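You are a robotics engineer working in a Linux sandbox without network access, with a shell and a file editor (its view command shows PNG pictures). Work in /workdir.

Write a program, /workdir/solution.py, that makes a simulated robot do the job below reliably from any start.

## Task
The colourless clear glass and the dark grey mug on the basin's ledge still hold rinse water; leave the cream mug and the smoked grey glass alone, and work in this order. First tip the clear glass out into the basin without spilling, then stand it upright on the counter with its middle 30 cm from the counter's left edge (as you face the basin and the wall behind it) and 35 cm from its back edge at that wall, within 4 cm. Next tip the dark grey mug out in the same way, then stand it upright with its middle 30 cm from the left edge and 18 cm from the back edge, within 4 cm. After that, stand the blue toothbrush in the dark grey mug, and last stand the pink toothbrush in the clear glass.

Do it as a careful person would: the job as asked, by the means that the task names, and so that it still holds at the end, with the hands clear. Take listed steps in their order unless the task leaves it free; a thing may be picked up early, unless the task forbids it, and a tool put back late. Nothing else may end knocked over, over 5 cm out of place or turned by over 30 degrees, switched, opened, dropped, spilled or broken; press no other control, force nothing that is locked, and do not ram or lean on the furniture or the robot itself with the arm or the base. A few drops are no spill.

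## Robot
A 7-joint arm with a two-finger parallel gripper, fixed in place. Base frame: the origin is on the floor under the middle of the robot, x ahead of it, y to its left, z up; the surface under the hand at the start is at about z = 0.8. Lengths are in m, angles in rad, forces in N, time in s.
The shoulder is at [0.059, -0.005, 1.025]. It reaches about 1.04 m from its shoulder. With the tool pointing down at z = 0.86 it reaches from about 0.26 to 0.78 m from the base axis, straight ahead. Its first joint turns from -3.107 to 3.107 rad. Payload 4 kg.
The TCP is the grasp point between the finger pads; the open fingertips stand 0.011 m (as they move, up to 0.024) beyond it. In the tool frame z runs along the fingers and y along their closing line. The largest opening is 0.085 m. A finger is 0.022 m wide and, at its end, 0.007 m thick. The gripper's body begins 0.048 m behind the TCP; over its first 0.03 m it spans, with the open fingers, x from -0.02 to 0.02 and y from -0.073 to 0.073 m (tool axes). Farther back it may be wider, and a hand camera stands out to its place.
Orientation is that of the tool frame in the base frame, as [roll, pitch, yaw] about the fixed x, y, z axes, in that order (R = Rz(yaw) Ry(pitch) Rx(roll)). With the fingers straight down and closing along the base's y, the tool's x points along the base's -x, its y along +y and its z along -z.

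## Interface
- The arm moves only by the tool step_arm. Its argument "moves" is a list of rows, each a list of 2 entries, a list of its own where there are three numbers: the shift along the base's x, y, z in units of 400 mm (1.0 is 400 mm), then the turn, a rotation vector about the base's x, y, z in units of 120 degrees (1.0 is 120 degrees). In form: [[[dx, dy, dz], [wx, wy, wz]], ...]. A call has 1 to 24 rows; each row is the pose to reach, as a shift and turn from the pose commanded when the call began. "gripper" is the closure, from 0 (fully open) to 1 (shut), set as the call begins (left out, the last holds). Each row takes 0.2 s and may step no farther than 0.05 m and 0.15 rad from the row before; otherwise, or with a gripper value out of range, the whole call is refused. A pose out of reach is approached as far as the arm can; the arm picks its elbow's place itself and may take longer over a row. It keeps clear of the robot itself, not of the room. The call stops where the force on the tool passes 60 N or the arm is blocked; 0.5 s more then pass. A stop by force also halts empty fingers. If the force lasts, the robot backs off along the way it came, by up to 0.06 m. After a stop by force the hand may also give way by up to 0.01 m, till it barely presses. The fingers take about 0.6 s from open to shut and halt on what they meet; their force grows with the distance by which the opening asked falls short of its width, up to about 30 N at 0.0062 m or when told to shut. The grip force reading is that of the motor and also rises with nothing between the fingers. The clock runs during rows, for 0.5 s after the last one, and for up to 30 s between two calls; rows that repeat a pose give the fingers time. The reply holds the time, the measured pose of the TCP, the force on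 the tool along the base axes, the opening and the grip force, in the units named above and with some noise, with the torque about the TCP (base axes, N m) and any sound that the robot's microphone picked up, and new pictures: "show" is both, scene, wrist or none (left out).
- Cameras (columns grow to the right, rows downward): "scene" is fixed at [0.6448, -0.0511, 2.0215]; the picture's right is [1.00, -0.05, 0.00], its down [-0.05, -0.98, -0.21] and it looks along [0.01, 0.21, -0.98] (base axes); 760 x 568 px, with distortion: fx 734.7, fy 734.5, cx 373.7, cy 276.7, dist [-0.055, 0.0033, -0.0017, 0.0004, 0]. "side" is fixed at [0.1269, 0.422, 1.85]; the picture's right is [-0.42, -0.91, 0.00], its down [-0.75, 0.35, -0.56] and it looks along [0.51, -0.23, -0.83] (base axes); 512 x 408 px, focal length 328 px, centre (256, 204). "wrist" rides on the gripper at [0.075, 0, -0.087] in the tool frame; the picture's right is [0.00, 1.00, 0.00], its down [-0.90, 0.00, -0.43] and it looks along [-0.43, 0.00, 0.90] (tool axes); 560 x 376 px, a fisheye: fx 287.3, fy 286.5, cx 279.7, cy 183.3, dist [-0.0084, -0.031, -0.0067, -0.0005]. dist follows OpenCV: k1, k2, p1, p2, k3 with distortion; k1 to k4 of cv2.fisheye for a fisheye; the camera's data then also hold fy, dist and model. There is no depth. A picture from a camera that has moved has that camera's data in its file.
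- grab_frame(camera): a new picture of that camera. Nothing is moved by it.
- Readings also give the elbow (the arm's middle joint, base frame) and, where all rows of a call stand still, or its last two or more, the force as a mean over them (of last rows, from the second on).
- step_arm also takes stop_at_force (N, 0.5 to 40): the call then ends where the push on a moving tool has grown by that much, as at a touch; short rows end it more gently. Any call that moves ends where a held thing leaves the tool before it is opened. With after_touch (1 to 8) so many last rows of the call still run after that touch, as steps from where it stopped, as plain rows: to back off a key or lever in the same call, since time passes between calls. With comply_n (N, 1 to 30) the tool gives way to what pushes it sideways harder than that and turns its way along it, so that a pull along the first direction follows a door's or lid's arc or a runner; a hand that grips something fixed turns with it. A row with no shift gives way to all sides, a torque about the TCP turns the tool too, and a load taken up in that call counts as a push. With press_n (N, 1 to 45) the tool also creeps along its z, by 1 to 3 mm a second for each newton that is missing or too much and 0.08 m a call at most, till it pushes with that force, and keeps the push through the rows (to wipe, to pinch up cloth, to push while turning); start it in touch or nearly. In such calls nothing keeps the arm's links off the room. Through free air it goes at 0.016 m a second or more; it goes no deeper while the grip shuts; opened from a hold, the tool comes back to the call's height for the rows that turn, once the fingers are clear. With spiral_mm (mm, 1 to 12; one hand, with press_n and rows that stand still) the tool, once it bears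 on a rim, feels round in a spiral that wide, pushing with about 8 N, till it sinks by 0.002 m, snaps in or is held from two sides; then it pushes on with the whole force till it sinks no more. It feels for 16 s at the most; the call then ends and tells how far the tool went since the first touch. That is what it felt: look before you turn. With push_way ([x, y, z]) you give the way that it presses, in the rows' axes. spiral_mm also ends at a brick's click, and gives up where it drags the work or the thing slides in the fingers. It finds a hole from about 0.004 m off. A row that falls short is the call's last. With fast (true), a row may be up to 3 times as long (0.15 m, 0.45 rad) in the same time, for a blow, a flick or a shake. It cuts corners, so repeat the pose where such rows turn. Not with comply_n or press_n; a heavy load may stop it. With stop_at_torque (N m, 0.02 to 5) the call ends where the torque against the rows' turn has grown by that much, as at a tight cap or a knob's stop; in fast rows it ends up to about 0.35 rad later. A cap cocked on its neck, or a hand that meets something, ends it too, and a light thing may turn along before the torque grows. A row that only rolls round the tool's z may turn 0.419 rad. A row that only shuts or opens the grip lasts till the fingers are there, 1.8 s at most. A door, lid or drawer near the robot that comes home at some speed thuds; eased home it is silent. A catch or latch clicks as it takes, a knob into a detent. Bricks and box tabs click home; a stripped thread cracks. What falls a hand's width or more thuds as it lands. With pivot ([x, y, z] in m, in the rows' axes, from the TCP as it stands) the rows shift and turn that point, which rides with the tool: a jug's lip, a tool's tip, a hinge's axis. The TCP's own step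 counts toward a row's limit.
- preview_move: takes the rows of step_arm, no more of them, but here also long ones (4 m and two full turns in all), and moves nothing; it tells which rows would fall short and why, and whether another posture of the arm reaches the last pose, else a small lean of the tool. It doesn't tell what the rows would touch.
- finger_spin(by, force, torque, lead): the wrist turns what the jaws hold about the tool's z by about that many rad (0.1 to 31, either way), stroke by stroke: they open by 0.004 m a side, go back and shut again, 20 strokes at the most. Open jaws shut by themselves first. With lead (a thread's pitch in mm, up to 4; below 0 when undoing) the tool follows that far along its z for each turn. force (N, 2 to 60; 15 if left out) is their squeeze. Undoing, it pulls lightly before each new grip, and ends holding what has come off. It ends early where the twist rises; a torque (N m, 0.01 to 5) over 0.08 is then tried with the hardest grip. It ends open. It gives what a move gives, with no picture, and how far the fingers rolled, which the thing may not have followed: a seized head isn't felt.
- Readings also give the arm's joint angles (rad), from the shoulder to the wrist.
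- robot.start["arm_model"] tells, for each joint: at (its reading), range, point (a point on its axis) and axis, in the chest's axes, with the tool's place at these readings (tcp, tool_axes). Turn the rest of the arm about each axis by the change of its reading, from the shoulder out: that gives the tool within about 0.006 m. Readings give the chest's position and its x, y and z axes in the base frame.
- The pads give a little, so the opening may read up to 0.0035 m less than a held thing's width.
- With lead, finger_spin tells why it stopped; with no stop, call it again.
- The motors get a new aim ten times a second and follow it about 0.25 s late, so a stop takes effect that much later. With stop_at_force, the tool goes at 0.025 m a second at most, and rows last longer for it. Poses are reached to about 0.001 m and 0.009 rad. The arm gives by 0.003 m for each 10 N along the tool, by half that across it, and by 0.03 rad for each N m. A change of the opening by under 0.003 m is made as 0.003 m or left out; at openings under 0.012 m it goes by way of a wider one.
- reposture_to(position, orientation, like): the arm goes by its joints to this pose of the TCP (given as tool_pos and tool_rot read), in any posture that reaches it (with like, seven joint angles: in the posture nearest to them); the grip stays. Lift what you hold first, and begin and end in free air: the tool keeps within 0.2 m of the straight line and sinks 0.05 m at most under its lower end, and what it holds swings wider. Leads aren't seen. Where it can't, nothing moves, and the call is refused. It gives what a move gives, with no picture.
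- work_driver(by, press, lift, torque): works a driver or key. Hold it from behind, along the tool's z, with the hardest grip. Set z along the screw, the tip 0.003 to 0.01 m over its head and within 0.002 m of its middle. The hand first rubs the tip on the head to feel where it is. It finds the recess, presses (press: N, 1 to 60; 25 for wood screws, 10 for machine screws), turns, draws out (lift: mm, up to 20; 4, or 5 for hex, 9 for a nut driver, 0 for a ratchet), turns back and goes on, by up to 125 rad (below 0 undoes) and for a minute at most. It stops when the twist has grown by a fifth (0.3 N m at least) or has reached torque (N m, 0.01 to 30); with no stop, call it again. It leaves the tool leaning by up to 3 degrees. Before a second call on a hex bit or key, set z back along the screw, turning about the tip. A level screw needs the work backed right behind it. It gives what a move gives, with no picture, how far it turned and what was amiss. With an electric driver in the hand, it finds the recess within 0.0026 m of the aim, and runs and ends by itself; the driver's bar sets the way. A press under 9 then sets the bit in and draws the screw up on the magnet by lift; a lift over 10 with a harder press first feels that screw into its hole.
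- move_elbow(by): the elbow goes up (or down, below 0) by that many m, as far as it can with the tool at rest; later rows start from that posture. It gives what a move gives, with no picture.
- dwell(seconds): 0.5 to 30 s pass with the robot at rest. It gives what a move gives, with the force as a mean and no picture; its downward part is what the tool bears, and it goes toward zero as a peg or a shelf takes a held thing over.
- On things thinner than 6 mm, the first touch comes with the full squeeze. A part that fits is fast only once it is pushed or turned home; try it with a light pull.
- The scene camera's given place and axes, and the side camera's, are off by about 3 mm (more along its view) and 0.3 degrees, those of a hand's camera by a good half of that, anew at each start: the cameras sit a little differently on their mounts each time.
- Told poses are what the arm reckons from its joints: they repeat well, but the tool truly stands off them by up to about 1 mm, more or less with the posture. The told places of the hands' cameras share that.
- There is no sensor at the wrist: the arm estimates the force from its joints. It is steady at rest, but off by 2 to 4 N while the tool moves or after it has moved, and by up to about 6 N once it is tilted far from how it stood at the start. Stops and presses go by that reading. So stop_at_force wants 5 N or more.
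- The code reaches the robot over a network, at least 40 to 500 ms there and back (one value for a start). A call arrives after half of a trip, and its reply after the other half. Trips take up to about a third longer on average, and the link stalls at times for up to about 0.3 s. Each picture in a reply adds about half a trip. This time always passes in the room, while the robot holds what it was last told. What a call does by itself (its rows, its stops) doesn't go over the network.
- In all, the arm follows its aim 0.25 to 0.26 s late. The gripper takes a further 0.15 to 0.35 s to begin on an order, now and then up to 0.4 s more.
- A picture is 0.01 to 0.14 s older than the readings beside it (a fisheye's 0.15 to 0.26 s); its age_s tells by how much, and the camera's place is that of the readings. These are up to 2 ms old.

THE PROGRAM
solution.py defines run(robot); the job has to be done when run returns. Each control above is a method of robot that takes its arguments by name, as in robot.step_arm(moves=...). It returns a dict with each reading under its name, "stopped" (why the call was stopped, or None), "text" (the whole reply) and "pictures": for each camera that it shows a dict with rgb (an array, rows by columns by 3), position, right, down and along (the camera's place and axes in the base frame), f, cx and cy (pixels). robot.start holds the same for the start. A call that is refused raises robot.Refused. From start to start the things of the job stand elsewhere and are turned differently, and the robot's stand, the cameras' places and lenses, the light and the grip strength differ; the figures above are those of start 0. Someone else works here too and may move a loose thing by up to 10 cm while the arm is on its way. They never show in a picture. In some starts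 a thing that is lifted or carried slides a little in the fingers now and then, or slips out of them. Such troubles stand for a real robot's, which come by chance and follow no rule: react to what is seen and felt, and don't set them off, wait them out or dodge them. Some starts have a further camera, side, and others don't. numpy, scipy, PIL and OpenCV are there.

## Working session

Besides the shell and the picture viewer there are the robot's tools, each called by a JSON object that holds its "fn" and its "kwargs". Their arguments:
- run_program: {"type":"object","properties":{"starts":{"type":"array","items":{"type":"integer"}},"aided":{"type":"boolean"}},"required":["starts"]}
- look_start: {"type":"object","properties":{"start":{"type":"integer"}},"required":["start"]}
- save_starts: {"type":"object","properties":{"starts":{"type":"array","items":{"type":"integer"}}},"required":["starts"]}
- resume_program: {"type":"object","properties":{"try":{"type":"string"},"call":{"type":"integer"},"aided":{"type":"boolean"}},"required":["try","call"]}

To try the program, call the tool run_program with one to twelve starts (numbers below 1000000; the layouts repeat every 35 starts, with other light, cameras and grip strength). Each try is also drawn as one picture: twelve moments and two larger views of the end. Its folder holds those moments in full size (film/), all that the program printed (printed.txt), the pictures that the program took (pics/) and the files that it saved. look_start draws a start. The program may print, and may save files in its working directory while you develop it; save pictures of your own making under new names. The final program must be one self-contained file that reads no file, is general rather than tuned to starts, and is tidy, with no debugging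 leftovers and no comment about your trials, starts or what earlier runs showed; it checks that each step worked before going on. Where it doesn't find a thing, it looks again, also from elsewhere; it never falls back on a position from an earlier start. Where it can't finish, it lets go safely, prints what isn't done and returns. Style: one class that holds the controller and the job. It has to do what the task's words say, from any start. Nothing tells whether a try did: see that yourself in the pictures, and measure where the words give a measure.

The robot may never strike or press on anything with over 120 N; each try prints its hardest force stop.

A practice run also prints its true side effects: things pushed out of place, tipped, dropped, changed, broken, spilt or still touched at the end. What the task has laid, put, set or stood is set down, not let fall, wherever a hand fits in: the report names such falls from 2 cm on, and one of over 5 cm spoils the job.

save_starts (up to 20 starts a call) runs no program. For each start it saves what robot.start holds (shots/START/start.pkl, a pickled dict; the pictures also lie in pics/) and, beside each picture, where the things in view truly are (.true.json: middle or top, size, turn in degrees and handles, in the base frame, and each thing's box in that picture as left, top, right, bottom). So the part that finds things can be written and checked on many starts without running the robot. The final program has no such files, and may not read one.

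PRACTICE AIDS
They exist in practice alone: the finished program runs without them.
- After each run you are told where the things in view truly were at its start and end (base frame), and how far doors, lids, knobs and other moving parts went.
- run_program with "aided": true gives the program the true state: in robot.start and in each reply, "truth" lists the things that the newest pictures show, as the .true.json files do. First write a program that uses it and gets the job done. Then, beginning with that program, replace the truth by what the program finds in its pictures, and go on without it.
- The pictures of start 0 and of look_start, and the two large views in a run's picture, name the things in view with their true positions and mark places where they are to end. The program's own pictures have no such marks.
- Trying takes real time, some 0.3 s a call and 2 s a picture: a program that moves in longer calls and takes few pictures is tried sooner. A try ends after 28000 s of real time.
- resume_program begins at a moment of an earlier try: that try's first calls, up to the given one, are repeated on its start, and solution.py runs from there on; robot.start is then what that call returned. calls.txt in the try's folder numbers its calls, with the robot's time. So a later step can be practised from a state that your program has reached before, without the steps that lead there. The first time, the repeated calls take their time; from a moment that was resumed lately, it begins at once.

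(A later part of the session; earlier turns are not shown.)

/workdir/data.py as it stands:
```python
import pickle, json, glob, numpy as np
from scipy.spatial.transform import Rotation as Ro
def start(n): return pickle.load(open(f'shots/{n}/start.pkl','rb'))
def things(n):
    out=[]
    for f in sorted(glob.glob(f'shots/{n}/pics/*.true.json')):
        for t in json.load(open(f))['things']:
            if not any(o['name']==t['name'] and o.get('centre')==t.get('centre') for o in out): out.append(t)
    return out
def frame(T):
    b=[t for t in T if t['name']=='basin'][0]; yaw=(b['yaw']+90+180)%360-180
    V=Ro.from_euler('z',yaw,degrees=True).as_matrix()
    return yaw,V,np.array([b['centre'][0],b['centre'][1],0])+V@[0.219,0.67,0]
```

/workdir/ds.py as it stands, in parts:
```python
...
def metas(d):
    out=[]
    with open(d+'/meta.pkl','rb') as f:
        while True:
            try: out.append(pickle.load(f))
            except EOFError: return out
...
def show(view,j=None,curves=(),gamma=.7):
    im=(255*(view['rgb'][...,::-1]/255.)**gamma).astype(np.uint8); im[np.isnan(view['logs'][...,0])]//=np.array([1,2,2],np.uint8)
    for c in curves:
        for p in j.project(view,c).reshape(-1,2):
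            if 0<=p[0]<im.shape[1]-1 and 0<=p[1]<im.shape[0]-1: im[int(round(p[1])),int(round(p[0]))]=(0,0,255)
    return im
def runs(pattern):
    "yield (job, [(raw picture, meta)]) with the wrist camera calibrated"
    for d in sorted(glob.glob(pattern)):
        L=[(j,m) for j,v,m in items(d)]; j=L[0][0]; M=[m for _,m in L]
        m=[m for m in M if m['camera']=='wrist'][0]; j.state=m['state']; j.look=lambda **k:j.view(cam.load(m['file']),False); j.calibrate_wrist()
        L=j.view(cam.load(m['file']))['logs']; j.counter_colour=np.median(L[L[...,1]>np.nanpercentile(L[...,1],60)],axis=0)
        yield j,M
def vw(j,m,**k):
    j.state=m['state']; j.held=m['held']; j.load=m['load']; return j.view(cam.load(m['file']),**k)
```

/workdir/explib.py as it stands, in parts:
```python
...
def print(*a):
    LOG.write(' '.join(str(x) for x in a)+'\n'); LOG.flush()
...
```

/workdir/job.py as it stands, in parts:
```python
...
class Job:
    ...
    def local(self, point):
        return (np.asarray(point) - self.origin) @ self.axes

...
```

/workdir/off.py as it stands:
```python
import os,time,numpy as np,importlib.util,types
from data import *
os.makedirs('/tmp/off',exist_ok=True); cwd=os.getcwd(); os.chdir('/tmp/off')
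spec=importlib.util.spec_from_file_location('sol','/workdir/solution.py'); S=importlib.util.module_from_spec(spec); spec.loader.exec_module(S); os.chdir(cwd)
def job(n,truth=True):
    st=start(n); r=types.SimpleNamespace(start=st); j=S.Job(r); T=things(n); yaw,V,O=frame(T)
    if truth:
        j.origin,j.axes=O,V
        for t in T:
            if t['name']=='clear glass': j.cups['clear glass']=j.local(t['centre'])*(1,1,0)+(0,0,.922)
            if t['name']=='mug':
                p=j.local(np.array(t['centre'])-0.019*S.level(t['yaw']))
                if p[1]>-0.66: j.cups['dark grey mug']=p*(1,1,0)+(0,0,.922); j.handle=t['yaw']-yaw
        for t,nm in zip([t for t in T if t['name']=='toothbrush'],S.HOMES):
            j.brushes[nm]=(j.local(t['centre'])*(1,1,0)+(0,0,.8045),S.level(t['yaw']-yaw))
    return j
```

```bash
cd /workdir; grep -E "^   |REFUSED|stopped|cpu" runs/012_start0/log.txt | cut -c1-190; echo; grep -E "^   |REFUSED|stopped|cpu" runs/012_start13/log.txt | cut -c1-190
```

```text
   VANITY err [0.8 0.8] deg 0.20 cam [-2.2 -0.4  0.8]
   BRUSH blue 0 NONE []
   BRUSH blue 2 [-0.501 -0.246  0.804] [0.02 1.   0.  ] err [-2.  0. -4.] dir [ 0.01  0.01 -0.1 ] tilt 0 [0.35, 0.99]
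   BRUSH pink 0 NONE []
   BRUSH pink 2 NONE []
   BRUSH pink 1 NONE []
   BRUSH pink 2 [-0.628 -0.231  0.804] [0.86 0.5  0.  ] err [-0.  0. -4.] dir [ 0.    0.01 -0.1 ] tilt 0 [0.97, 0.33]
   CUP mug find_cup 2 [-0.07  -0.597  0.922] err 1 | fits 0.97@1 0.49@8 0.47@6 0.36@9 0.28@139
   HANDLE None -40.0
   CUP mug find_cup 2 [-0.07  -0.597  0.922] err 2 | fits 0.96@2 0.47@8 0.45@6 0.40@9 0.29@139
   CUP glass find_cup 2 [-0.079 -0.455  0.922] err 1 | fits 0.63@1 0.45@7 0.25@27 0.23@44 0.19@217
   CUP glass take_cup 1 [-0.079 -0.455  0.922] err 1 | fits 0.65@1 0.42@9 0.34@48 0.30@23 0.26@149
   CUP glass take_cup 1 [-0.079 -0.455  0.922] err 0 | fits 0.64@0 0.33@17 0.32@37 0.29@98 0.24@30
74 stand_cup/touch_down/glide t146 [-0.372 -0.301  0.839] F [-2  2 -1] w68.0 q [ 0.5  1.  -0.   2.1 -0.1 -1.2  0. ] ez1.26 ['stopped in row 11: the force on the tool changed by as much as wa
   CUP mug find_cup 0 NONE | fits 
   CUP glass find_cup 0 NONE | fits 
   CUP mug find_cup 2 [-0.07  -0.597  0.922] err 2 | fits 0.96@2 0.50@8 0.46@6 0.41@12 0.37@9
   CUP glass find_cup 2 NONE | fits 0.19@358 0.18@349 0.18@450 0.17@353 0.17@368
   CUP mug find_cup 2 NONE | fits 0.65@250 0.63@155 0.54@246 0.50@151 0.36@253
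   CUP glass find_cup 2 [-0.057 -0.761  0.922] err 558 | fits 0.51@635 0.47@558 0.40@632 0.33@562 0.31@541
   CUP glass take_cup 1 NONE | fits 0.53@561 0.51@568 0.50@640 0.49@635 0.44@534
   CUP mug find_cup 2 NONE | fits 0.65@249 0.62@155 0.48@159 0.39@21 0.33@260
   CUP glass find_cup 2 NONE | fits 0.53@636 0.47@640 0.39@561 0.30@545 0.30@549
   CUP mug find_cup 2 [-0.07  -0.597  0.922] err 1 | fits 0.97@1 0.48@8 0.47@9 0.45@6 0.29@24
   CUP glass find_cup 2 NONE | fits 0.21@362 0.18@452 0.17@348 0.17@368 0.16@353
   CUP mug find_cup 2 NONE | fits 0.65@250 0.62@155 0.50@151 0.43@245 0.39@254
   CUP glass find_cup 2 [-0.057 -0.761  0.922] err 558 | fits 0.52@636 0.47@558 0.40@632 0.34@642 0.33@561
   CUP glass take_cup 1 [-0.052 -0.76   0.922] err 560 | fits 0.54@560 0.48@553 0.48@636 0.41@564 0.40@551
   CUP glass take_cup 1 [-0.062 -0.759  0.922] err 553 | fits 0.49@553 0.48@561 0.41@639 0.41@543 0.33@560
132 settle_cup/take_cup/glide t230 [-0.072 -0.762  0.964] F [-2  3  1] w85.3 q [-0.4  1.1  0.   1.1  1.4 -0.7 -1.2] ez1.23 ['stopped in row 18: the force on the tool changed by as much as wa
   CUP mug find_cup 2 NONE | fits 0.70@165 0.61@250 0.42@258 0.32@140 0.31@17
   CUP glass find_cup 2 NONE | fits 0.50@644 0.42@644 0.39@635 0.38@550 0.28@543
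   CUP mug find_cup 2 [-0.07  -0.597  0.922] err 1 | fits 0.96@1 0.49@7 0.47@6 0.45@9 0.27@23
   CUP glass find_cup 2 NONE | fits 0.23@388 0.19@451 0.18@353 0.18@354 0.18@369
   CUP mug find_cup 2 NONE | fits 0.70@165 0.65@254 0.45@166 0.33@176 0.27@130
   CUP glass find_cup 2 NONE | fits 0.54@643 0.44@645 0.39@554 0.34@559 0.32@631
   CUP mug find_cup 2 NONE | fits 0.40@425 0.38@417 0.25@412 0.23@405 0.21@471
   CUP glass find_cup 2 [-0.368 -0.299  0.8  ] err 1 | fits 0.60@1 0.43@11 0.39@5 0.27@55 0.23@23
   CUP mug find_cup 2 [-0.07  -0.598  0.922] err 2 | fits 0.97@2 0.46@7 0.39@10 0.33@120 0.27@109
   HANDLE None -40.0
   CUP mug take_cup 1 [-0.068 -0.595  0.922] err 1 | fits 1.11@1 0.52@9 0.47@6 0.35@27 0.33@114
   CUP mug take_cup 1 [-0.07  -0.595  0.922] err 2 | fits 1.02@2 0.36@13 0.35@84 0.32@83 0.30@69
193 stand_cup/touch_down/glide t345 [-0.182 -0.298  0.826] F [-3  1  2] w78.5 q [ 0.8  1.4  0.2  0.5  1.1  1.1 -1.8] ez1.08 ['stopped in row 10: the force on the tool changed by as much as w
   CUP mug find_cup 2 NONE | fits 1.07@1 0.64@6 0.41@9 0.37@9 0.35@53
   CUP mug find_cup 2 NONE | fits 0.27@344 0.21@369 0.21@340 0.20@338 0.18@298
   CUP mug find_cup 2 NONE | fits 0.71@473 0.65@567 0.46@477 0.36@484 0.35@577
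   CUP mug find_cup 2 NONE | fits 1.16@1 0.80@6 0.54@9 0.42@17 0.40@11
   CUP mug find_cup 0 NONE | fits 
   CUP mug find_cup 2 NONE | fits 1.16@2 0.68@6 0.63@6 0.53@9 0.47@7
   CUP mug find_cup 2 NONE | fits 0.23@334 0.19@113 0.18@134 0.18@325 0.17@388
   CUP mug find_cup 2 NONE | fits 0.60@473 0.59@562 0.52@569 0.37@474 0.34@450
   CUP mug find_cup 2 [-0.181 -0.301  0.8  ] err 1 | fits 1.18@1 0.84@6 0.59@6 0.51@6 0.49@9
   HANDLE -33 -32.0
   BRUSH blue 0 NONE []
   BRUSH blue 2 [-0.501 -0.246  0.804] [0.02 1.   0.  ] err [-2. -0. -4.] dir [ 0.01  0.01 -0.1 ] tilt 0 [0.41, 1.01]
   HELD [ 0.  1. -4.] [-0.01 -0.   -0.11]
   CUP mug put_brush_in 1 [-0.182 -0.298  0.8  ] err 2 | fits 1.07@2 0.46@7 0.43@41 0.40@15 0.36@40
   HELD [ 1.  1. -3.] [-0.   -0.01 -0.09]
   CUP mug cup_has_moved 1 NONE | fits 0.33@17 0.29@48 0.29@50 0.24@97 0.22@52
   HELD [ 0.  0. -3.] [-0.   -0.01 -0.09]
   CUP mug cup_has_moved 1 NONE | fits 0.33@29 0.30@101 0.29@35 0.26@140 0.24@105
   BRUSH blue 2 NONE []
   BRUSH blue 2 [-0.155 -0.288  0.883] [0.47 0.3  0.83] err [1. 1. 1.] dir [-0.06  0.06  0.02] tilt 50 [0.08, 1.13]
   BRUSH pink 0 NONE []
298 ['find_brush', 'look_at', 'swing'] reposture_to REFUSED it found no way there; nothing moved
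299 ['find_brush', 'look_at', 'swing'] reposture_to REFUSED it found no way there; nothing moved
300 ['find_brush', 'look_at', 'swing'] reposture_to REFUSED it found no way there; nothing moved
302 ['find_brush', 'look_at', 'swing'] reposture_to REFUSED it found no way there; nothing moved
304 ['find_brush', 'look_at', 'swing'] reposture_to REFUSED it found no way there; nothing moved
305 ['find_brush', 'look_at', 'swing'] reposture_to REFUSED it found no way there; nothing moved
307 ['find_brush', 'look_at', 'swing'] reposture_to REFUSED it found no way there; nothing moved
308 ['find_brush', 'look_at', 'swing'] reposture_to REFUSED it found no way there; nothing moved
309 ['find_brush', 'look_at', 'swing'] reposture_to REFUSED it found no way there; nothing moved
311 ['find_brush', 'look_at', 'swing'] reposture_to REFUSED it found no way there; nothing moved
312 ['find_brush', 'look_at', 'swing'] reposture_to REFUSED it found no way there; nothing moved
313 ['find_brush', 'look_at', 'swing'] reposture_to REFUSED it found no way there; nothing moved
314 ['find_brush', 'look_at', 'swing'] reposture_to REFUSED it found no way there; nothing moved
315 ['find_brush', 'look_at', 'swing'] reposture_to REFUSED it found no way there; nothing moved
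317 ['find_brush', 'look_at', 'swing'] reposture_to REFUSED it found no way there; nothing moved
318 ['find_brush', 'look_at', 'swing'] reposture_to REFUSED it found no way there; nothing moved
319 ['find_brush', 'look_at', 'swing'] reposture_to REFUSED it found no way there; nothing moved
320 ['find_brush', 'look_at', 'swing'] reposture_to REFUSED it found no way there; nothing moved
322 ['find_brush', 'look_at', 'swing'] reposture_to REFUSED it found no way there; nothing moved
323 ['find_brush', 'look_at', 'swing'] reposture_to REFUSED it found no way there; nothing moved
   BRUSH pink 0 NONE []
   BRUSH pink 2 [-0.629 -0.233  0.804] [0.87 0.5  0.  ] err [-1. -1. -4.] dir [ 0.   0.  -0.1] tilt 0 [0.77, 0.29]
   HELD [ 2. -0. -4.] [-0.01  0.01 -0.12]
   CUP glass put_brush_in 1 [-0.368 -0.299  0.8  ] err 1 | fits 0.77@1 0.43@140 0.40@101 0.36@87 0.35@48
   HELD [ 2. -1. -4.] [-0.01  0.01 -0.11]
   CUP glass cup_has_moved 1 NONE | fits 0.68@49 0.48@47 0.29@43 0.29@43 0.25@12
   HELD [ 2. -0. -3.] [-0.    0.02 -0.09]
   CUP glass cup_has_moved 1 NONE | fits 0.50@24 0.37@23 0.31@144 0.29@25 0.29@27
   BRUSH pink 2 [-0.343 -0.286  0.884] [0.52 0.26 0.81] err [ 1.  3. -5.] dir [ 0.07  0.08 -0.06] tilt 56 [0.1, 1.15]
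   CUP mug find_cup 2 NONE | fits 1.04@2 0.57@6 0.47@6 0.39@9 0.30@82
   CUP mug find_cup 2 NONE | fits 0.24@370 0.21@339 0.21@340 0.19@331 0.18@83
   CUP mug find_cup 2 NONE | fits 0.68@473 0.64@567 0.44@477 0.35@576 0.34@484
   CUP mug find_cup 2 [-0.183 -0.301  0.8  ] err 2 | fits 1.12@2 0.66@9 0.60@8 0.55@6 0.32@37
   HANDLE -33 -32.0
   BRUSH blue 2 [-0.156 -0.289  0.881] [0.6  0.26 0.76] err [ 0.  0. -1.] dir [ 0.07  0.03 -0.06] tilt 50 [0.08, 1.14]
   CUP mug find_cup 0 NONE | fits 
   CUP glass find_cup 0 NONE | fits 
   CUP mug find_cup 2 NONE | fits 0.25@345 0.24@370 0.21@338 0.19@83 0.18@201
   CUP glass find_cup 2 NONE | fits 0.30@449 0.28@440 0.24@449 0.23@471 0.22@451
   CUP mug find_cup 2 NONE | fits 0.70@473 0.66@568 0.44@477 0.36@576 0.33@486
   CUP glass find_cup 2 NONE | fits 0.54@643 0.44@645 0.37@554 0.33@560 0.32@632
   CUP mug find_cup 2 [-0.182 -0.301  0.8  ] err 2 | fits 1.12@2 0.65@9 0.58@8 0.31@22 0.31@183
   CUP glass find_cup 2 NONE | fits 0.41@1 0.34@112 0.28@161 0.28@117 0.26@246
   CUP mug find_cup 0 NONE | fits 
   CUP glass find_cup 0 NONE | fits 
   CUP mug find_cup 2 NONE | fits 0.37@186 0.34@180 0.31@188 0.29@106 0.29@142
   CUP glass find_cup 2 [-0.369 -0.299  0.8  ] err 0 | fits 0.73@0 0.55@6 0.38@13 0.34@46 0.33@84
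   BRUSH pink 2 [-0.343 -0.287  0.886] [0.52 0.26 0.82] err [ 1.  2. -3.] dir [ 0.07  0.07 -0.06] tilt 56 [0.17, 1.12]
cpu 30.377985291

   VANITY err [-4.1  2.4] deg 0.94 cam [-3.6  0.   2.8]
   BRUSH blue 0 NONE []
   BRUSH blue 2 [-0.498 -0.398  0.804] [1.   0.08 0.  ] err [ 0.  5. -4.] dir [ 0.    0.02 -0.1 ] tilt 0 [0.86, 0.35]
   BRUSH pink 0 NONE []
   BRUSH pink 2 [-0.592 -0.307  0.804] [-0.81 -0.59  0.  ] err [-1.  3. -4.] dir [-0.   -0.01 -0.1 ] tilt 0 [0.33, 0.77]
   CUP mug find_cup 2 [-0.069 -0.595  0.922] err 6 | fits 0.97@6 0.50@12 0.48@9 0.46@13 0.30@19
   HANDLE None -40.0
   CUP mug find_cup 2 [-0.068 -0.596  0.922] err 6 | fits 0.96@6 0.50@12 0.47@9 0.47@13 0.28@163
   CUP glass find_cup 2 [-0.04  -0.465  0.922] err 5 | fits 0.55@5 0.42@6 0.23@26 0.22@28 0.19@215
   CUP glass take_cup 1 [-0.041 -0.465  0.922] err 7 | fits 0.58@7 0.53@5 0.27@116 0.25@152 0.22@38
   CUP glass take_cup 1 [-0.038 -0.463  0.922] err 6 | fits 0.47@6 0.38@76 0.33@73 0.25@82 0.21@119
59 stand_cup/touch_down/glide t115 [-0.359 -0.302  0.84 ] F [-1 -2  2] w68.1 q [ 0.5  1.  -0.   2.2 -0.1 -1.2  0. ] ez1.26 ['stopped in row 10: the force on the tool changed by as much as wa
   CUP mug find_cup 0 NONE | fits 
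   CUP glass find_cup 0 NONE | fits 
   CUP mug find_cup 2 [-0.069 -0.596  0.922] err 6 | fits 0.97@6 0.47@9 0.47@13 0.29@19 0.29@15
   CUP glass find_cup 2 NONE | fits 0.24@372 0.22@366 0.22@342 0.19@445 0.18@351
   CUP mug find_cup 2 NONE | fits 0.63@151 0.58@244 0.49@149 0.44@255 0.43@241
   CUP glass find_cup 2 NONE | fits 0.58@625 0.43@547 0.36@615 0.33@531 0.29@544
   CUP mug find_cup 2 NONE | fits 0.37@417 0.36@411 0.34@421 0.25@476 0.24@468
   CUP glass find_cup 2 [-0.354 -0.301  0.8  ] err 3 | fits 0.72@3 0.48@7 0.31@13 0.26@57 0.23@25
   CUP mug find_cup 2 [-0.069 -0.598  0.922] err 4 | fits 0.97@4 0.44@10 0.42@11 0.41@16 0.35@142
   HANDLE None -40.0
   CUP mug take_cup 1 [-0.066 -0.597  0.922] err 4 | fits 1.11@4 0.51@11 0.43@13 0.40@14 0.39@10
   CUP mug take_cup 1 [-0.067 -0.597  0.922] err 4 | fits 0.97@4 0.52@9 0.37@17 0.32@99 0.30@74
114 stand_cup/touch_down/glide t225 [-0.182 -0.299  0.823] F [2 1 0] w78.0 q [ 0.7  1.5  0.1  0.5  1.1  1.2 -1.8] ez1.07 ['stopped in row 11: the force on the tool changed by as much as was 
   CUP mug find_cup 2 [-0.183 -0.298  0.8  ] err 7 | fits 1.04@7 0.65@11 0.43@5 0.39@8 0.31@17
   HANDLE -42 -40.0
   BRUSH blue 0 NONE []
   BRUSH blue 0 NONE []
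   BRUSH blue 2 [-0.501 -0.401  0.804] [1.   0.07 0.  ] err [-3.  1. -4.] dir [ 0.01  0.   -0.1 ] tilt 0 [0.91, 0.39]
   HELD [ 4.  4. -2.] [ 0.02  0.01 -0.11]
   CUP mug put_brush_in 1 NONE | fits 0.90@5 0.39@80 0.38@39 0.35@86 0.35@115
   CUP mug find_cup 2 [-0.183 -0.299  0.8  ] err 7 | fits 1.03@7 0.57@6 0.50@13 0.39@8 0.37@11
   HANDLE -42 -40.0
   BRUSH blue 2 [-0.342 -0.25   0.804] [0.87 0.49 0.  ] err [-3.  2. -4.] dir [ 0.01 -0.01 -0.11] tilt 0 [1.02, 0.28]
   BRUSH blue 2 [-0.342 -0.249  0.804] [0.87 0.49 0.  ] err [-3.  3. -4.] dir [ 0.01 -0.01 -0.11] tilt 0 [1.02, 0.26]
   BRUSH blue 2 [-0.342 -0.249  0.804] [0.87 0.49 0.  ] err [-3.  2. -4.] dir [ 0.01 -0.01 -0.11] tilt 0 [1.03, 0.31]
   BRUSH blue 2 NONE [0.25, 0.63]
   BRUSH blue 2 [-0.339 -0.248  0.804] [0.87 0.49 0.  ] err [-1.  5. -4.] dir [ 0.    0.01 -0.1 ] tilt 0 [1.05, 0.31]
   HELD [-0.  5. -3.] [ 0.02 -0.01 -0.1 ]
   CUP mug put_brush_in 1 [-0.179 -0.299  0.8  ] err 4 | fits 0.80@4 0.38@119 0.38@43 0.34@83 0.33@16
   HELD [ 0.  5. -3.] [ 0.02  0.   -0.09]
   CUP mug cup_has_moved 1 NONE | fits 0.29@103 0.28@138 0.25@104 0.24@145 0.23@106
   HELD [-4.  8.  6.] [-0.02  0.15  0.02]
   CUP mug cup_has_moved 1 NONE | fits 0.29@56 0.26@110 0.23@114 0.21@123 0.20@92
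   BRUSH blue 2 [-0.152 -0.314  0.88 ] [ 0.6  -0.06  0.8 ] err [-4.  5.  1.] dir [-0.06  0.11  0.06] tilt 116 [0.09, 0.9]
   BRUSH pink 0 NONE []
248 ['find_brush', 'look_at', 'swing'] reposture_to REFUSED it found no way there; nothing moved
251 ['find_brush', 'look_at', 'swing'] reposture_to REFUSED it found no way there; nothing moved
254 ['find_brush', 'look_at', 'swing'] reposture_to REFUSED it found no way there; nothing moved
257 ['find_brush', 'look_at', 'swing'] reposture_to REFUSED it found no way there; nothing moved
260 ['find_brush', 'look_at', 'swing'] reposture_to REFUSED it found no way there; nothing moved
261 ['find_brush', 'look_at', 'swing'] reposture_to REFUSED it found no way there; nothing moved
264 ['find_brush', 'look_at', 'swing'] reposture_to REFUSED it found no way there; nothing moved
267 ['find_brush', 'look_at', 'swing'] reposture_to REFUSED it found no way there; nothing moved
270 ['find_brush', 'look_at', 'swing'] reposture_to REFUSED it found no way there; nothing moved
273 ['find_brush', 'look_at', 'swing'] reposture_to REFUSED it found no way there; nothing moved
278 ['find_brush', 'look_at', 'swing'] reposture_to REFUSED it found no way there; nothing moved
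281 ['find_brush', 'look_at', 'swing'] reposture_to REFUSED it found no way there; nothing moved
284 ['find_brush', 'look_at', 'swing'] reposture_to REFUSED it found no way there; nothing moved
287 ['find_brush', 'look_at', 'swing'] reposture_to REFUSED it found no way there; nothing moved
290 ['find_brush', 'look_at', 'swing'] reposture_to REFUSED it found no way there; nothing moved
   BRUSH pink 2 [-0.505 -0.334  0.804] [-0.72 -0.69  0.  ] err [-1.  6. -4.] dir [ 0.01 -0.02 -0.11] tilt 0 [0.31, 0.9]
   HELD [ 4.  2. -4.] [-0.01  0.04 -0.11]
   CUP glass put_brush_in 1 [-0.333 -0.307  0.8  ] err 5 | fits 0.82@5 0.55@67 0.47@5 0.43@79 0.40@68
   HELD [ 4.  3. -4.] [-0.01  0.02 -0.1 ]
   CUP glass cup_has_moved 1 NONE | fits 0.39@41 0.36@43 0.30@51 0.29@44 0.29@38
   HELD [ 4.  3. -3.] [-0.01 -0.01 -0.11]
   CUP glass cup_has_moved 1 NONE | fits 0.38@21 0.30@137 0.29@28 0.29@24 0.27@106
   BRUSH pink 2 [-0.307 -0.297  0.886] [0.55 0.19 0.81] err [-1.  2. -3.] dir [ 0.08  0.04 -0.05] tilt 55 [0.1, 1.08]
   CUP mug find_cup 2 [-0.181 -0.3    0.8  ] err 4 | fits 0.96@4 0.51@6 0.43@15 0.38@62 0.32@104
   HANDLE -36 -40.0
   BRUSH blue 2 [-0.152 -0.313  0.88 ] [ 0.65 -0.05  0.76] err [-5.  5.  1.] dir [-0.01  0.12  0.02] tilt 116 [0.21, 0.84]
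   CUP mug find_cup 0 NONE | fits 
   CUP glass find_cup 0 NONE | fits 
   CUP mug find_cup 2 NONE | fits 0.24@340 0.22@117 0.20@333 0.20@325 0.18@365
   CUP glass find_cup 2 NONE | fits 0.30@403 0.27@417 0.24@414 0.24@418 0.23@435
   CUP mug find_cup 2 NONE | fits 0.63@464 0.57@555 0.50@463 0.42@567 0.37@550
   CUP glass find_cup 2 [-0.055 -0.763  0.922] err 529 | fits 0.61@606 0.49@529 0.40@602 0.35@511 0.35@500
   CUP glass take_cup 1 [-0.042 -0.767  0.922] err 540 | fits 0.56@531 0.55@611 0.55@606 0.44@540 0.39@597
   CUP glass take_cup 1 [-0.048 -0.851  0.922] err 610 | fits 0.49@610 0.46@536 0.44@529 0.37@595 0.33@530
   CUP mug find_cup 2 NONE | fits 0.65@466 0.61@558 0.41@568 0.39@466 0.33@479
   CUP glass find_cup 2 [-0.059 -0.762  0.922] err 527 | fits 0.52@606 0.44@527 0.42@609 0.32@511 0.30@532
   CUP glass take_cup 1 [-0.056 -0.761  0.922] err 528 | fits 0.58@528 0.57@604 0.50@606 0.45@527 0.41@515
   CUP glass take_cup 1 [-0.048 -0.764  0.922] err 534 | fits 0.56@534 0.44@516 0.43@608 0.41@521 0.36@535
383 settle_cup/take_cup/glide t661 [-0.124 -0.775  0.981] F [-6  1  2] w85.3 q [-0.5  0.9  0.   1.2  1.4 -0.7 -1.1] ez1.27 ['stopped in row 3: the force on the tool changed by as much as was
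   CUP mug find_cup 2 NONE | fits 0.68@469 0.67@555 0.39@566 0.37@449 0.37@464
   CUP glass find_cup 2 NONE | fits 0.58@605 0.51@611 0.44@536 0.39@602 0.34@518
   CUP mug find_cup 2 NONE | fits 0.23@339 0.20@330 0.19@94 0.19@333 0.17@333
   CUP glass find_cup 2 NONE | fits 0.29@407 0.24@416 0.23@437 0.20@429 0.18@153
   CUP mug find_cup 2 NONE | fits 0.69@469 0.62@555 0.50@475 0.44@567 0.40@465
   CUP glass find_cup 2 NONE | fits 0.55@606 0.49@536 0.38@600 0.34@613 0.34@517
   CUP mug find_cup 2 [-0.182 -0.3    0.8  ] err 5 | fits 1.00@5 0.55@14 0.42@157 0.41@20 0.35@18
   CUP glass find_cup 2 [-0.333 -0.306  0.8  ] err 5 | fits 0.60@5 0.48@6 0.37@10 0.36@70 0.32@129
   BRUSH pink 2 [-0.306 -0.297  0.885] [0.57 0.19 0.8 ] err [-1.  3. -4.] dir [ 0.09  0.04 -0.07] tilt 55 [0.19, 1.12]
cpu 26.592555603
```

View /workdir/runs/012_start0/film.png

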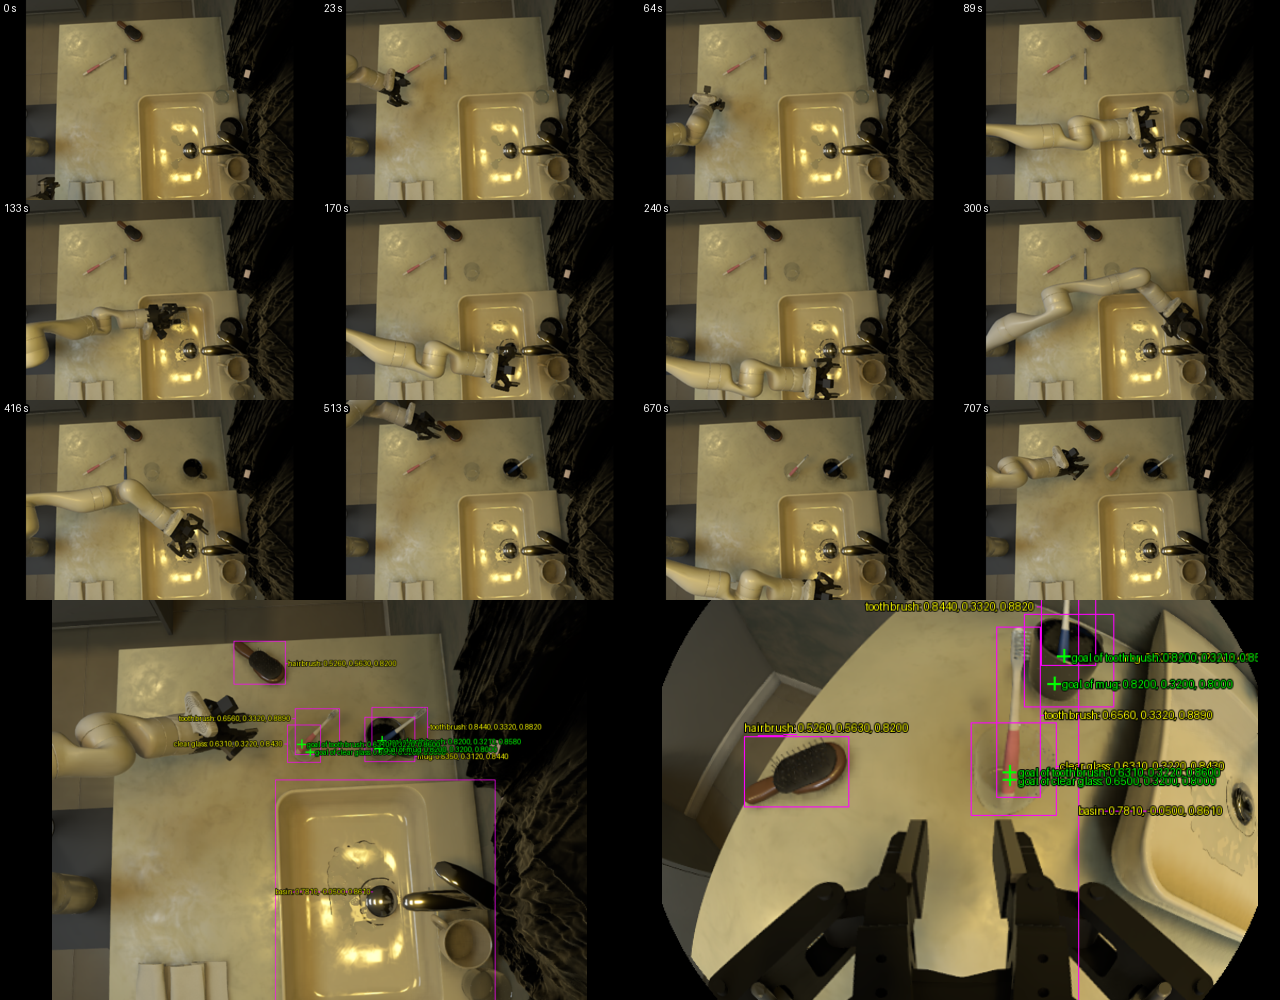

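```bash
cd /workdir && grep -n -A32 "CUP mug put_brush_in 1 NONE" runs/012_start13/log.txt | cut -c1-170; python3 - <<'P'
from data import *
for n in (0,5,13,16,21):
    for t in things(n):
        if 'mug' in t['name'] or 'glass' in t['name']: print(n,t['name'],t.get('size'),t.get('foot_top_z'),t.get('yaw'))
P
```

```text
150:   CUP mug put_brush_in 1 NONE | fits 0.90@5 0.39@80 0.38@39 0.35@86 0.35@115
151-150 put_brush_back/shift/glide t296 [-0.376 -0.287  1.042] F [0 0 0] w10.9 q [ 0.6  0.4  0.   2.2 -0.4 -0.7  0.2] ez1.41 
152-151 lay_brush_down/touch_down/glide t301 [-0.376 -0.287  0.972] F [ 0  0 -1] w10.9 q [ 0.6  0.6 -0.   2.2 -0.3 -0.9  0.1] ez1.37 
153-152 lay_brush_down/touch_down/glide t306 [-0.377 -0.287  0.91 ] F [0 0 0] w10.9 q [ 0.6  0.8 -0.   2.2 -0.3 -1.1  0.1] ez1.33 
154-153 put_brush_back/lay_brush_down/grip t308 [-0.377 -0.286  0.91 ] F [0 0 0] w27.6 q [ 0.6  0.8 -0.   2.2 -0.3 -1.1  0.1] ez1.33 
155-154 rise/shift/glide t309 [-0.421 -0.301  1.012] F [-1  0  1] w27.6 q [ 0.6  0.4 -0.   2.3 -0.4 -0.8  0.2] ez1.41 
156-155 find_cup/look_at/swing t312 [-0.355 -0.396  1.012] F [ 0 -2  2] w27.6 q [ 0.2  0.4 -0.1  2.1  0.1 -0.3 -0. ] ez1.42 
157-157 settle_cup/find_cup/look_at pic wrist
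158-158 find_cup/look_at/glide t315 [-0.38  -0.321  1.011] F [0 1 0] w27.6 q [ 0.6  0.4  0.2  2.1 -0.3 -0.3  0.2] ez1.42 
159-160 settle_cup/find_cup/look_at pic wrist
160-   CUP mug find_cup 2 [-0.183 -0.299  0.8  ] err 7 | fits 1.03@7 0.57@6 0.50@13 0.39@8 0.37@11
161-   HANDLE -42 -40.0
162-161 find_brush/look_at/swing t320 [-0.473 -0.383  1.012] F [ 0 -1  1] w27.6 q [-0.   0.1 -0.4  2.2 -0.2  0.   0.3] ez1.44 
163-163 find_brush/look_at pic wrist
164-164 find_brush/look_at/glide t324 [-0.514 -0.292  1.012] F [-1 -1  2] w27.6 q [ 1.4  0.2  0.9  2.2  0.4  0.1 -0.6] ez1.44 
165-166 find_brush/look_at pic wrist
166-   BRUSH blue 2 [-0.342 -0.25   0.804] [0.87 0.49 0.  ] err [-3.  2. -4.] dir [ 0.01 -0.01 -0.11] tilt 0 [1.02, 0.28]
167-167 take_brush/grip t326 [-0.513 -0.292  1.012] F [ 0 -1  2] w27.6 q [ 1.4  0.2  0.9  2.2  0.4  0.1 -0.6] ez1.44 
168-168 find_brush/look_at/swing t329 [-0.486 -0.322  0.977] F [ 0 -1  0] w27.6 q [ 0.9  0.2  0.4  2.2  0.4 -0.  -0.5] ez1.44 
169-169 find_brush/look_at/swing t332 [-0.458 -0.363  0.962] F [ 0 -1  1] w27.6 q [ 0.2  0.3 -0.2  2.2  0.2 -0.1 -0.1] ez1.43 
170-171 find_brush/look_at pic wrist
171-172 find_brush/look_at/glide t335 [-0.5   -0.272  0.962] F [ 0 -1  0] w27.6 q [ 1.1  0.3  0.5  2.2 -0.3 -0.1  0.1] ez1.43 
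172-174 find_brush/look_at pic wrist
173-   BRUSH blue 2 [-0.342 -0.249  0.804] [0.87 0.49 0.  ] err [-3.  3. -4.] dir [ 0.01 -0.01 -0.11] tilt 0 [1.02, 0.26]
174-175 take_brush/grip t338 [-0.5   -0.272  0.962] F [ 0 -1  0] w27.6 q [ 1.1  0.3  0.5  2.2 -0.3 -0.1  0.1] ez1.43 
175-176 rise/shift/glide t339 [-0.533 -0.287  1.012] F [ 0 -1  1] w27.6 q [ 1.8  0.2  1.2  2.2 -0.4  0.1  0.1] ez1.44 
176-177 find_brush/look_at/swing t342 [-0.502 -0.316  0.987] F [-1  0  2] w27.6 q [ 1.3  0.2  0.8  2.2 -0.3 -0.   0.2] ez1.44 
177-178 find_brush/look_at/swing t344 [-0.477 -0.342  0.965] F [-2  1  0] w27.6 q [ 0.7  0.2  0.2  2.2 -0.2 -0.1  0.2] ez1.43 
178-179 find_brush/look_at/swing t346 [-0.458 -0.362  0.962] F [0 0 0] w27.6 q [ 0.2  0.3 -0.2  2.2  0.1 -0.1 -0. ] ez1.43 
179-181 find_brush/look_at pic wrist
180-182 find_brush/look_at/glide t349 [-0.5   -0.27   0.961] F [-1 -1  1] w27.6 q [ 1.1  0.3  0.5  2.2 -0.3 -0.1  0.1] ez1.43 
181-184 find_brush/look_at pic wrist
182-   BRUSH blue 2 [-0.342 -0.249  0.804] [0.87 0.49 0.  ] err [-3.  2. -4.] dir [ 0.01 -0.01 -0.11] tilt 0 [1.03, 0.31]
0 clear glass [0.076, 0.074, 0.085] [0.922, 1.007] -179.0
0 mug [0.128, 0.09, 0.087] [0.922, 1.009] -40.0
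5 clear glass [0.076, 0.074, 0.085] [0.922, 1.007] 86.0
5 mug [0.128, 0.09, 0.087] [0.922, 1.009] -40.0
13 clear glass [0.076, 0.074, 0.085] [0.922, 1.007] -96.0
13 mug [0.128, 0.09, 0.087] [0.922, 1.009] -40.0
16 clear glass [0.076, 0.074, 0.085] [0.922, 1.007] 82.0
16 mug [0.128, 0.09, 0.087] [0.922, 1.009] 175.0
21 clear glass [0.076, 0.074, 0.085] [0.922, 1.007] 83.0
21 mug [0.128, 0.09, 0.087] [0.922, 1.009] -40.0
```

```bash
cd /workdir && cat > w20.py <<'E'
from ds import *
seen=set()
for d in sorted(glob.glob('runs/01[02]*')):
    for m in metas(d):
        for t in m['truth']:
            k=(t['name'],tuple(t.get('size',[])))
            if k not in seen: seen.add(k); print(d,k,t.get('foot_top_z'))
j=job(0); print(j.joint_range)
E
python3 w20.py; cat > w21.py <<'E'
from ds import *
ims=[]
for j,M in runs('runs/012*'):
    for i,m in enumerate(M):
        if 'cup_has_moved' in m['who'] or ('take_cup' in m['who'] and j.local(m['state']['tool_pos'])[1]<-.7): ims.append(show(vw(j,m)))
ims=ims[:12]; ims+=[ims[0]*0]*(12-len(ims))
cv2.imwrite('v/a.png',cv2.resize(np.vstack([np.hstack(ims[i:i+3]) for i in range(0,12,3)]),None,fx=.8,fy=.8,interpolation=cv2.INTER_AREA))
E
sed -i 's/j.look=lambda \*\*k:j.view(cam.load(m\[.file.\]),False); j.calibrate_wrist()/j.calibrate_wrist(j.view(cam.load(m["file"]),False))/' ds.py; python3 w21.py
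```

```text
runs/010_start10 ('clear glass', (0.076, 0.074, 0.085)) [0.922, 1.007]
runs/010_start10 ('basin', (0.5, 0.434, 0.122)) [0.8, 0.922]
runs/010_start10 ('left counter top', (0.28, 0.44)) None
runs/010_start10 ('mug', (0.128, 0.09, 0.087)) [0.922, 1.009]
runs/010_start10 ('toothbrush', (0.19, 0.015, 0.017)) [0.8, 0.817]
runs/010_start10 ('hairbrush', (0.159, 0.066, 0.04)) [0.798, 0.842]
runs/010_start10 ('tap lever', ()) None
runs/010_start10 ('tap heat collar', ()) None
runs/010_start10 ('pop-up plug', ()) None
runs/010_start10 ('mug', (0.13, 0.092, 0.088)) [0.922, 1.01]
runs/010_start10 ('smoked glass', (0.08, 0.078, 0.087)) [0.922, 1.009]
runs/010_start2 ('top left vanity drawer', ()) None
runs/012_start0 ('towel', ()) None
runs/012_start0 ('cleaning cloth', ()) None
[[-3.0543  3.0543]
 [-2.1991  2.1991]
 [-3.0543  3.0543]
 [ 0.0349  2.5307]
 [-3.0543  3.0543]
 [-2.042   2.042 ]
 [-3.0543  3.0543]]
```

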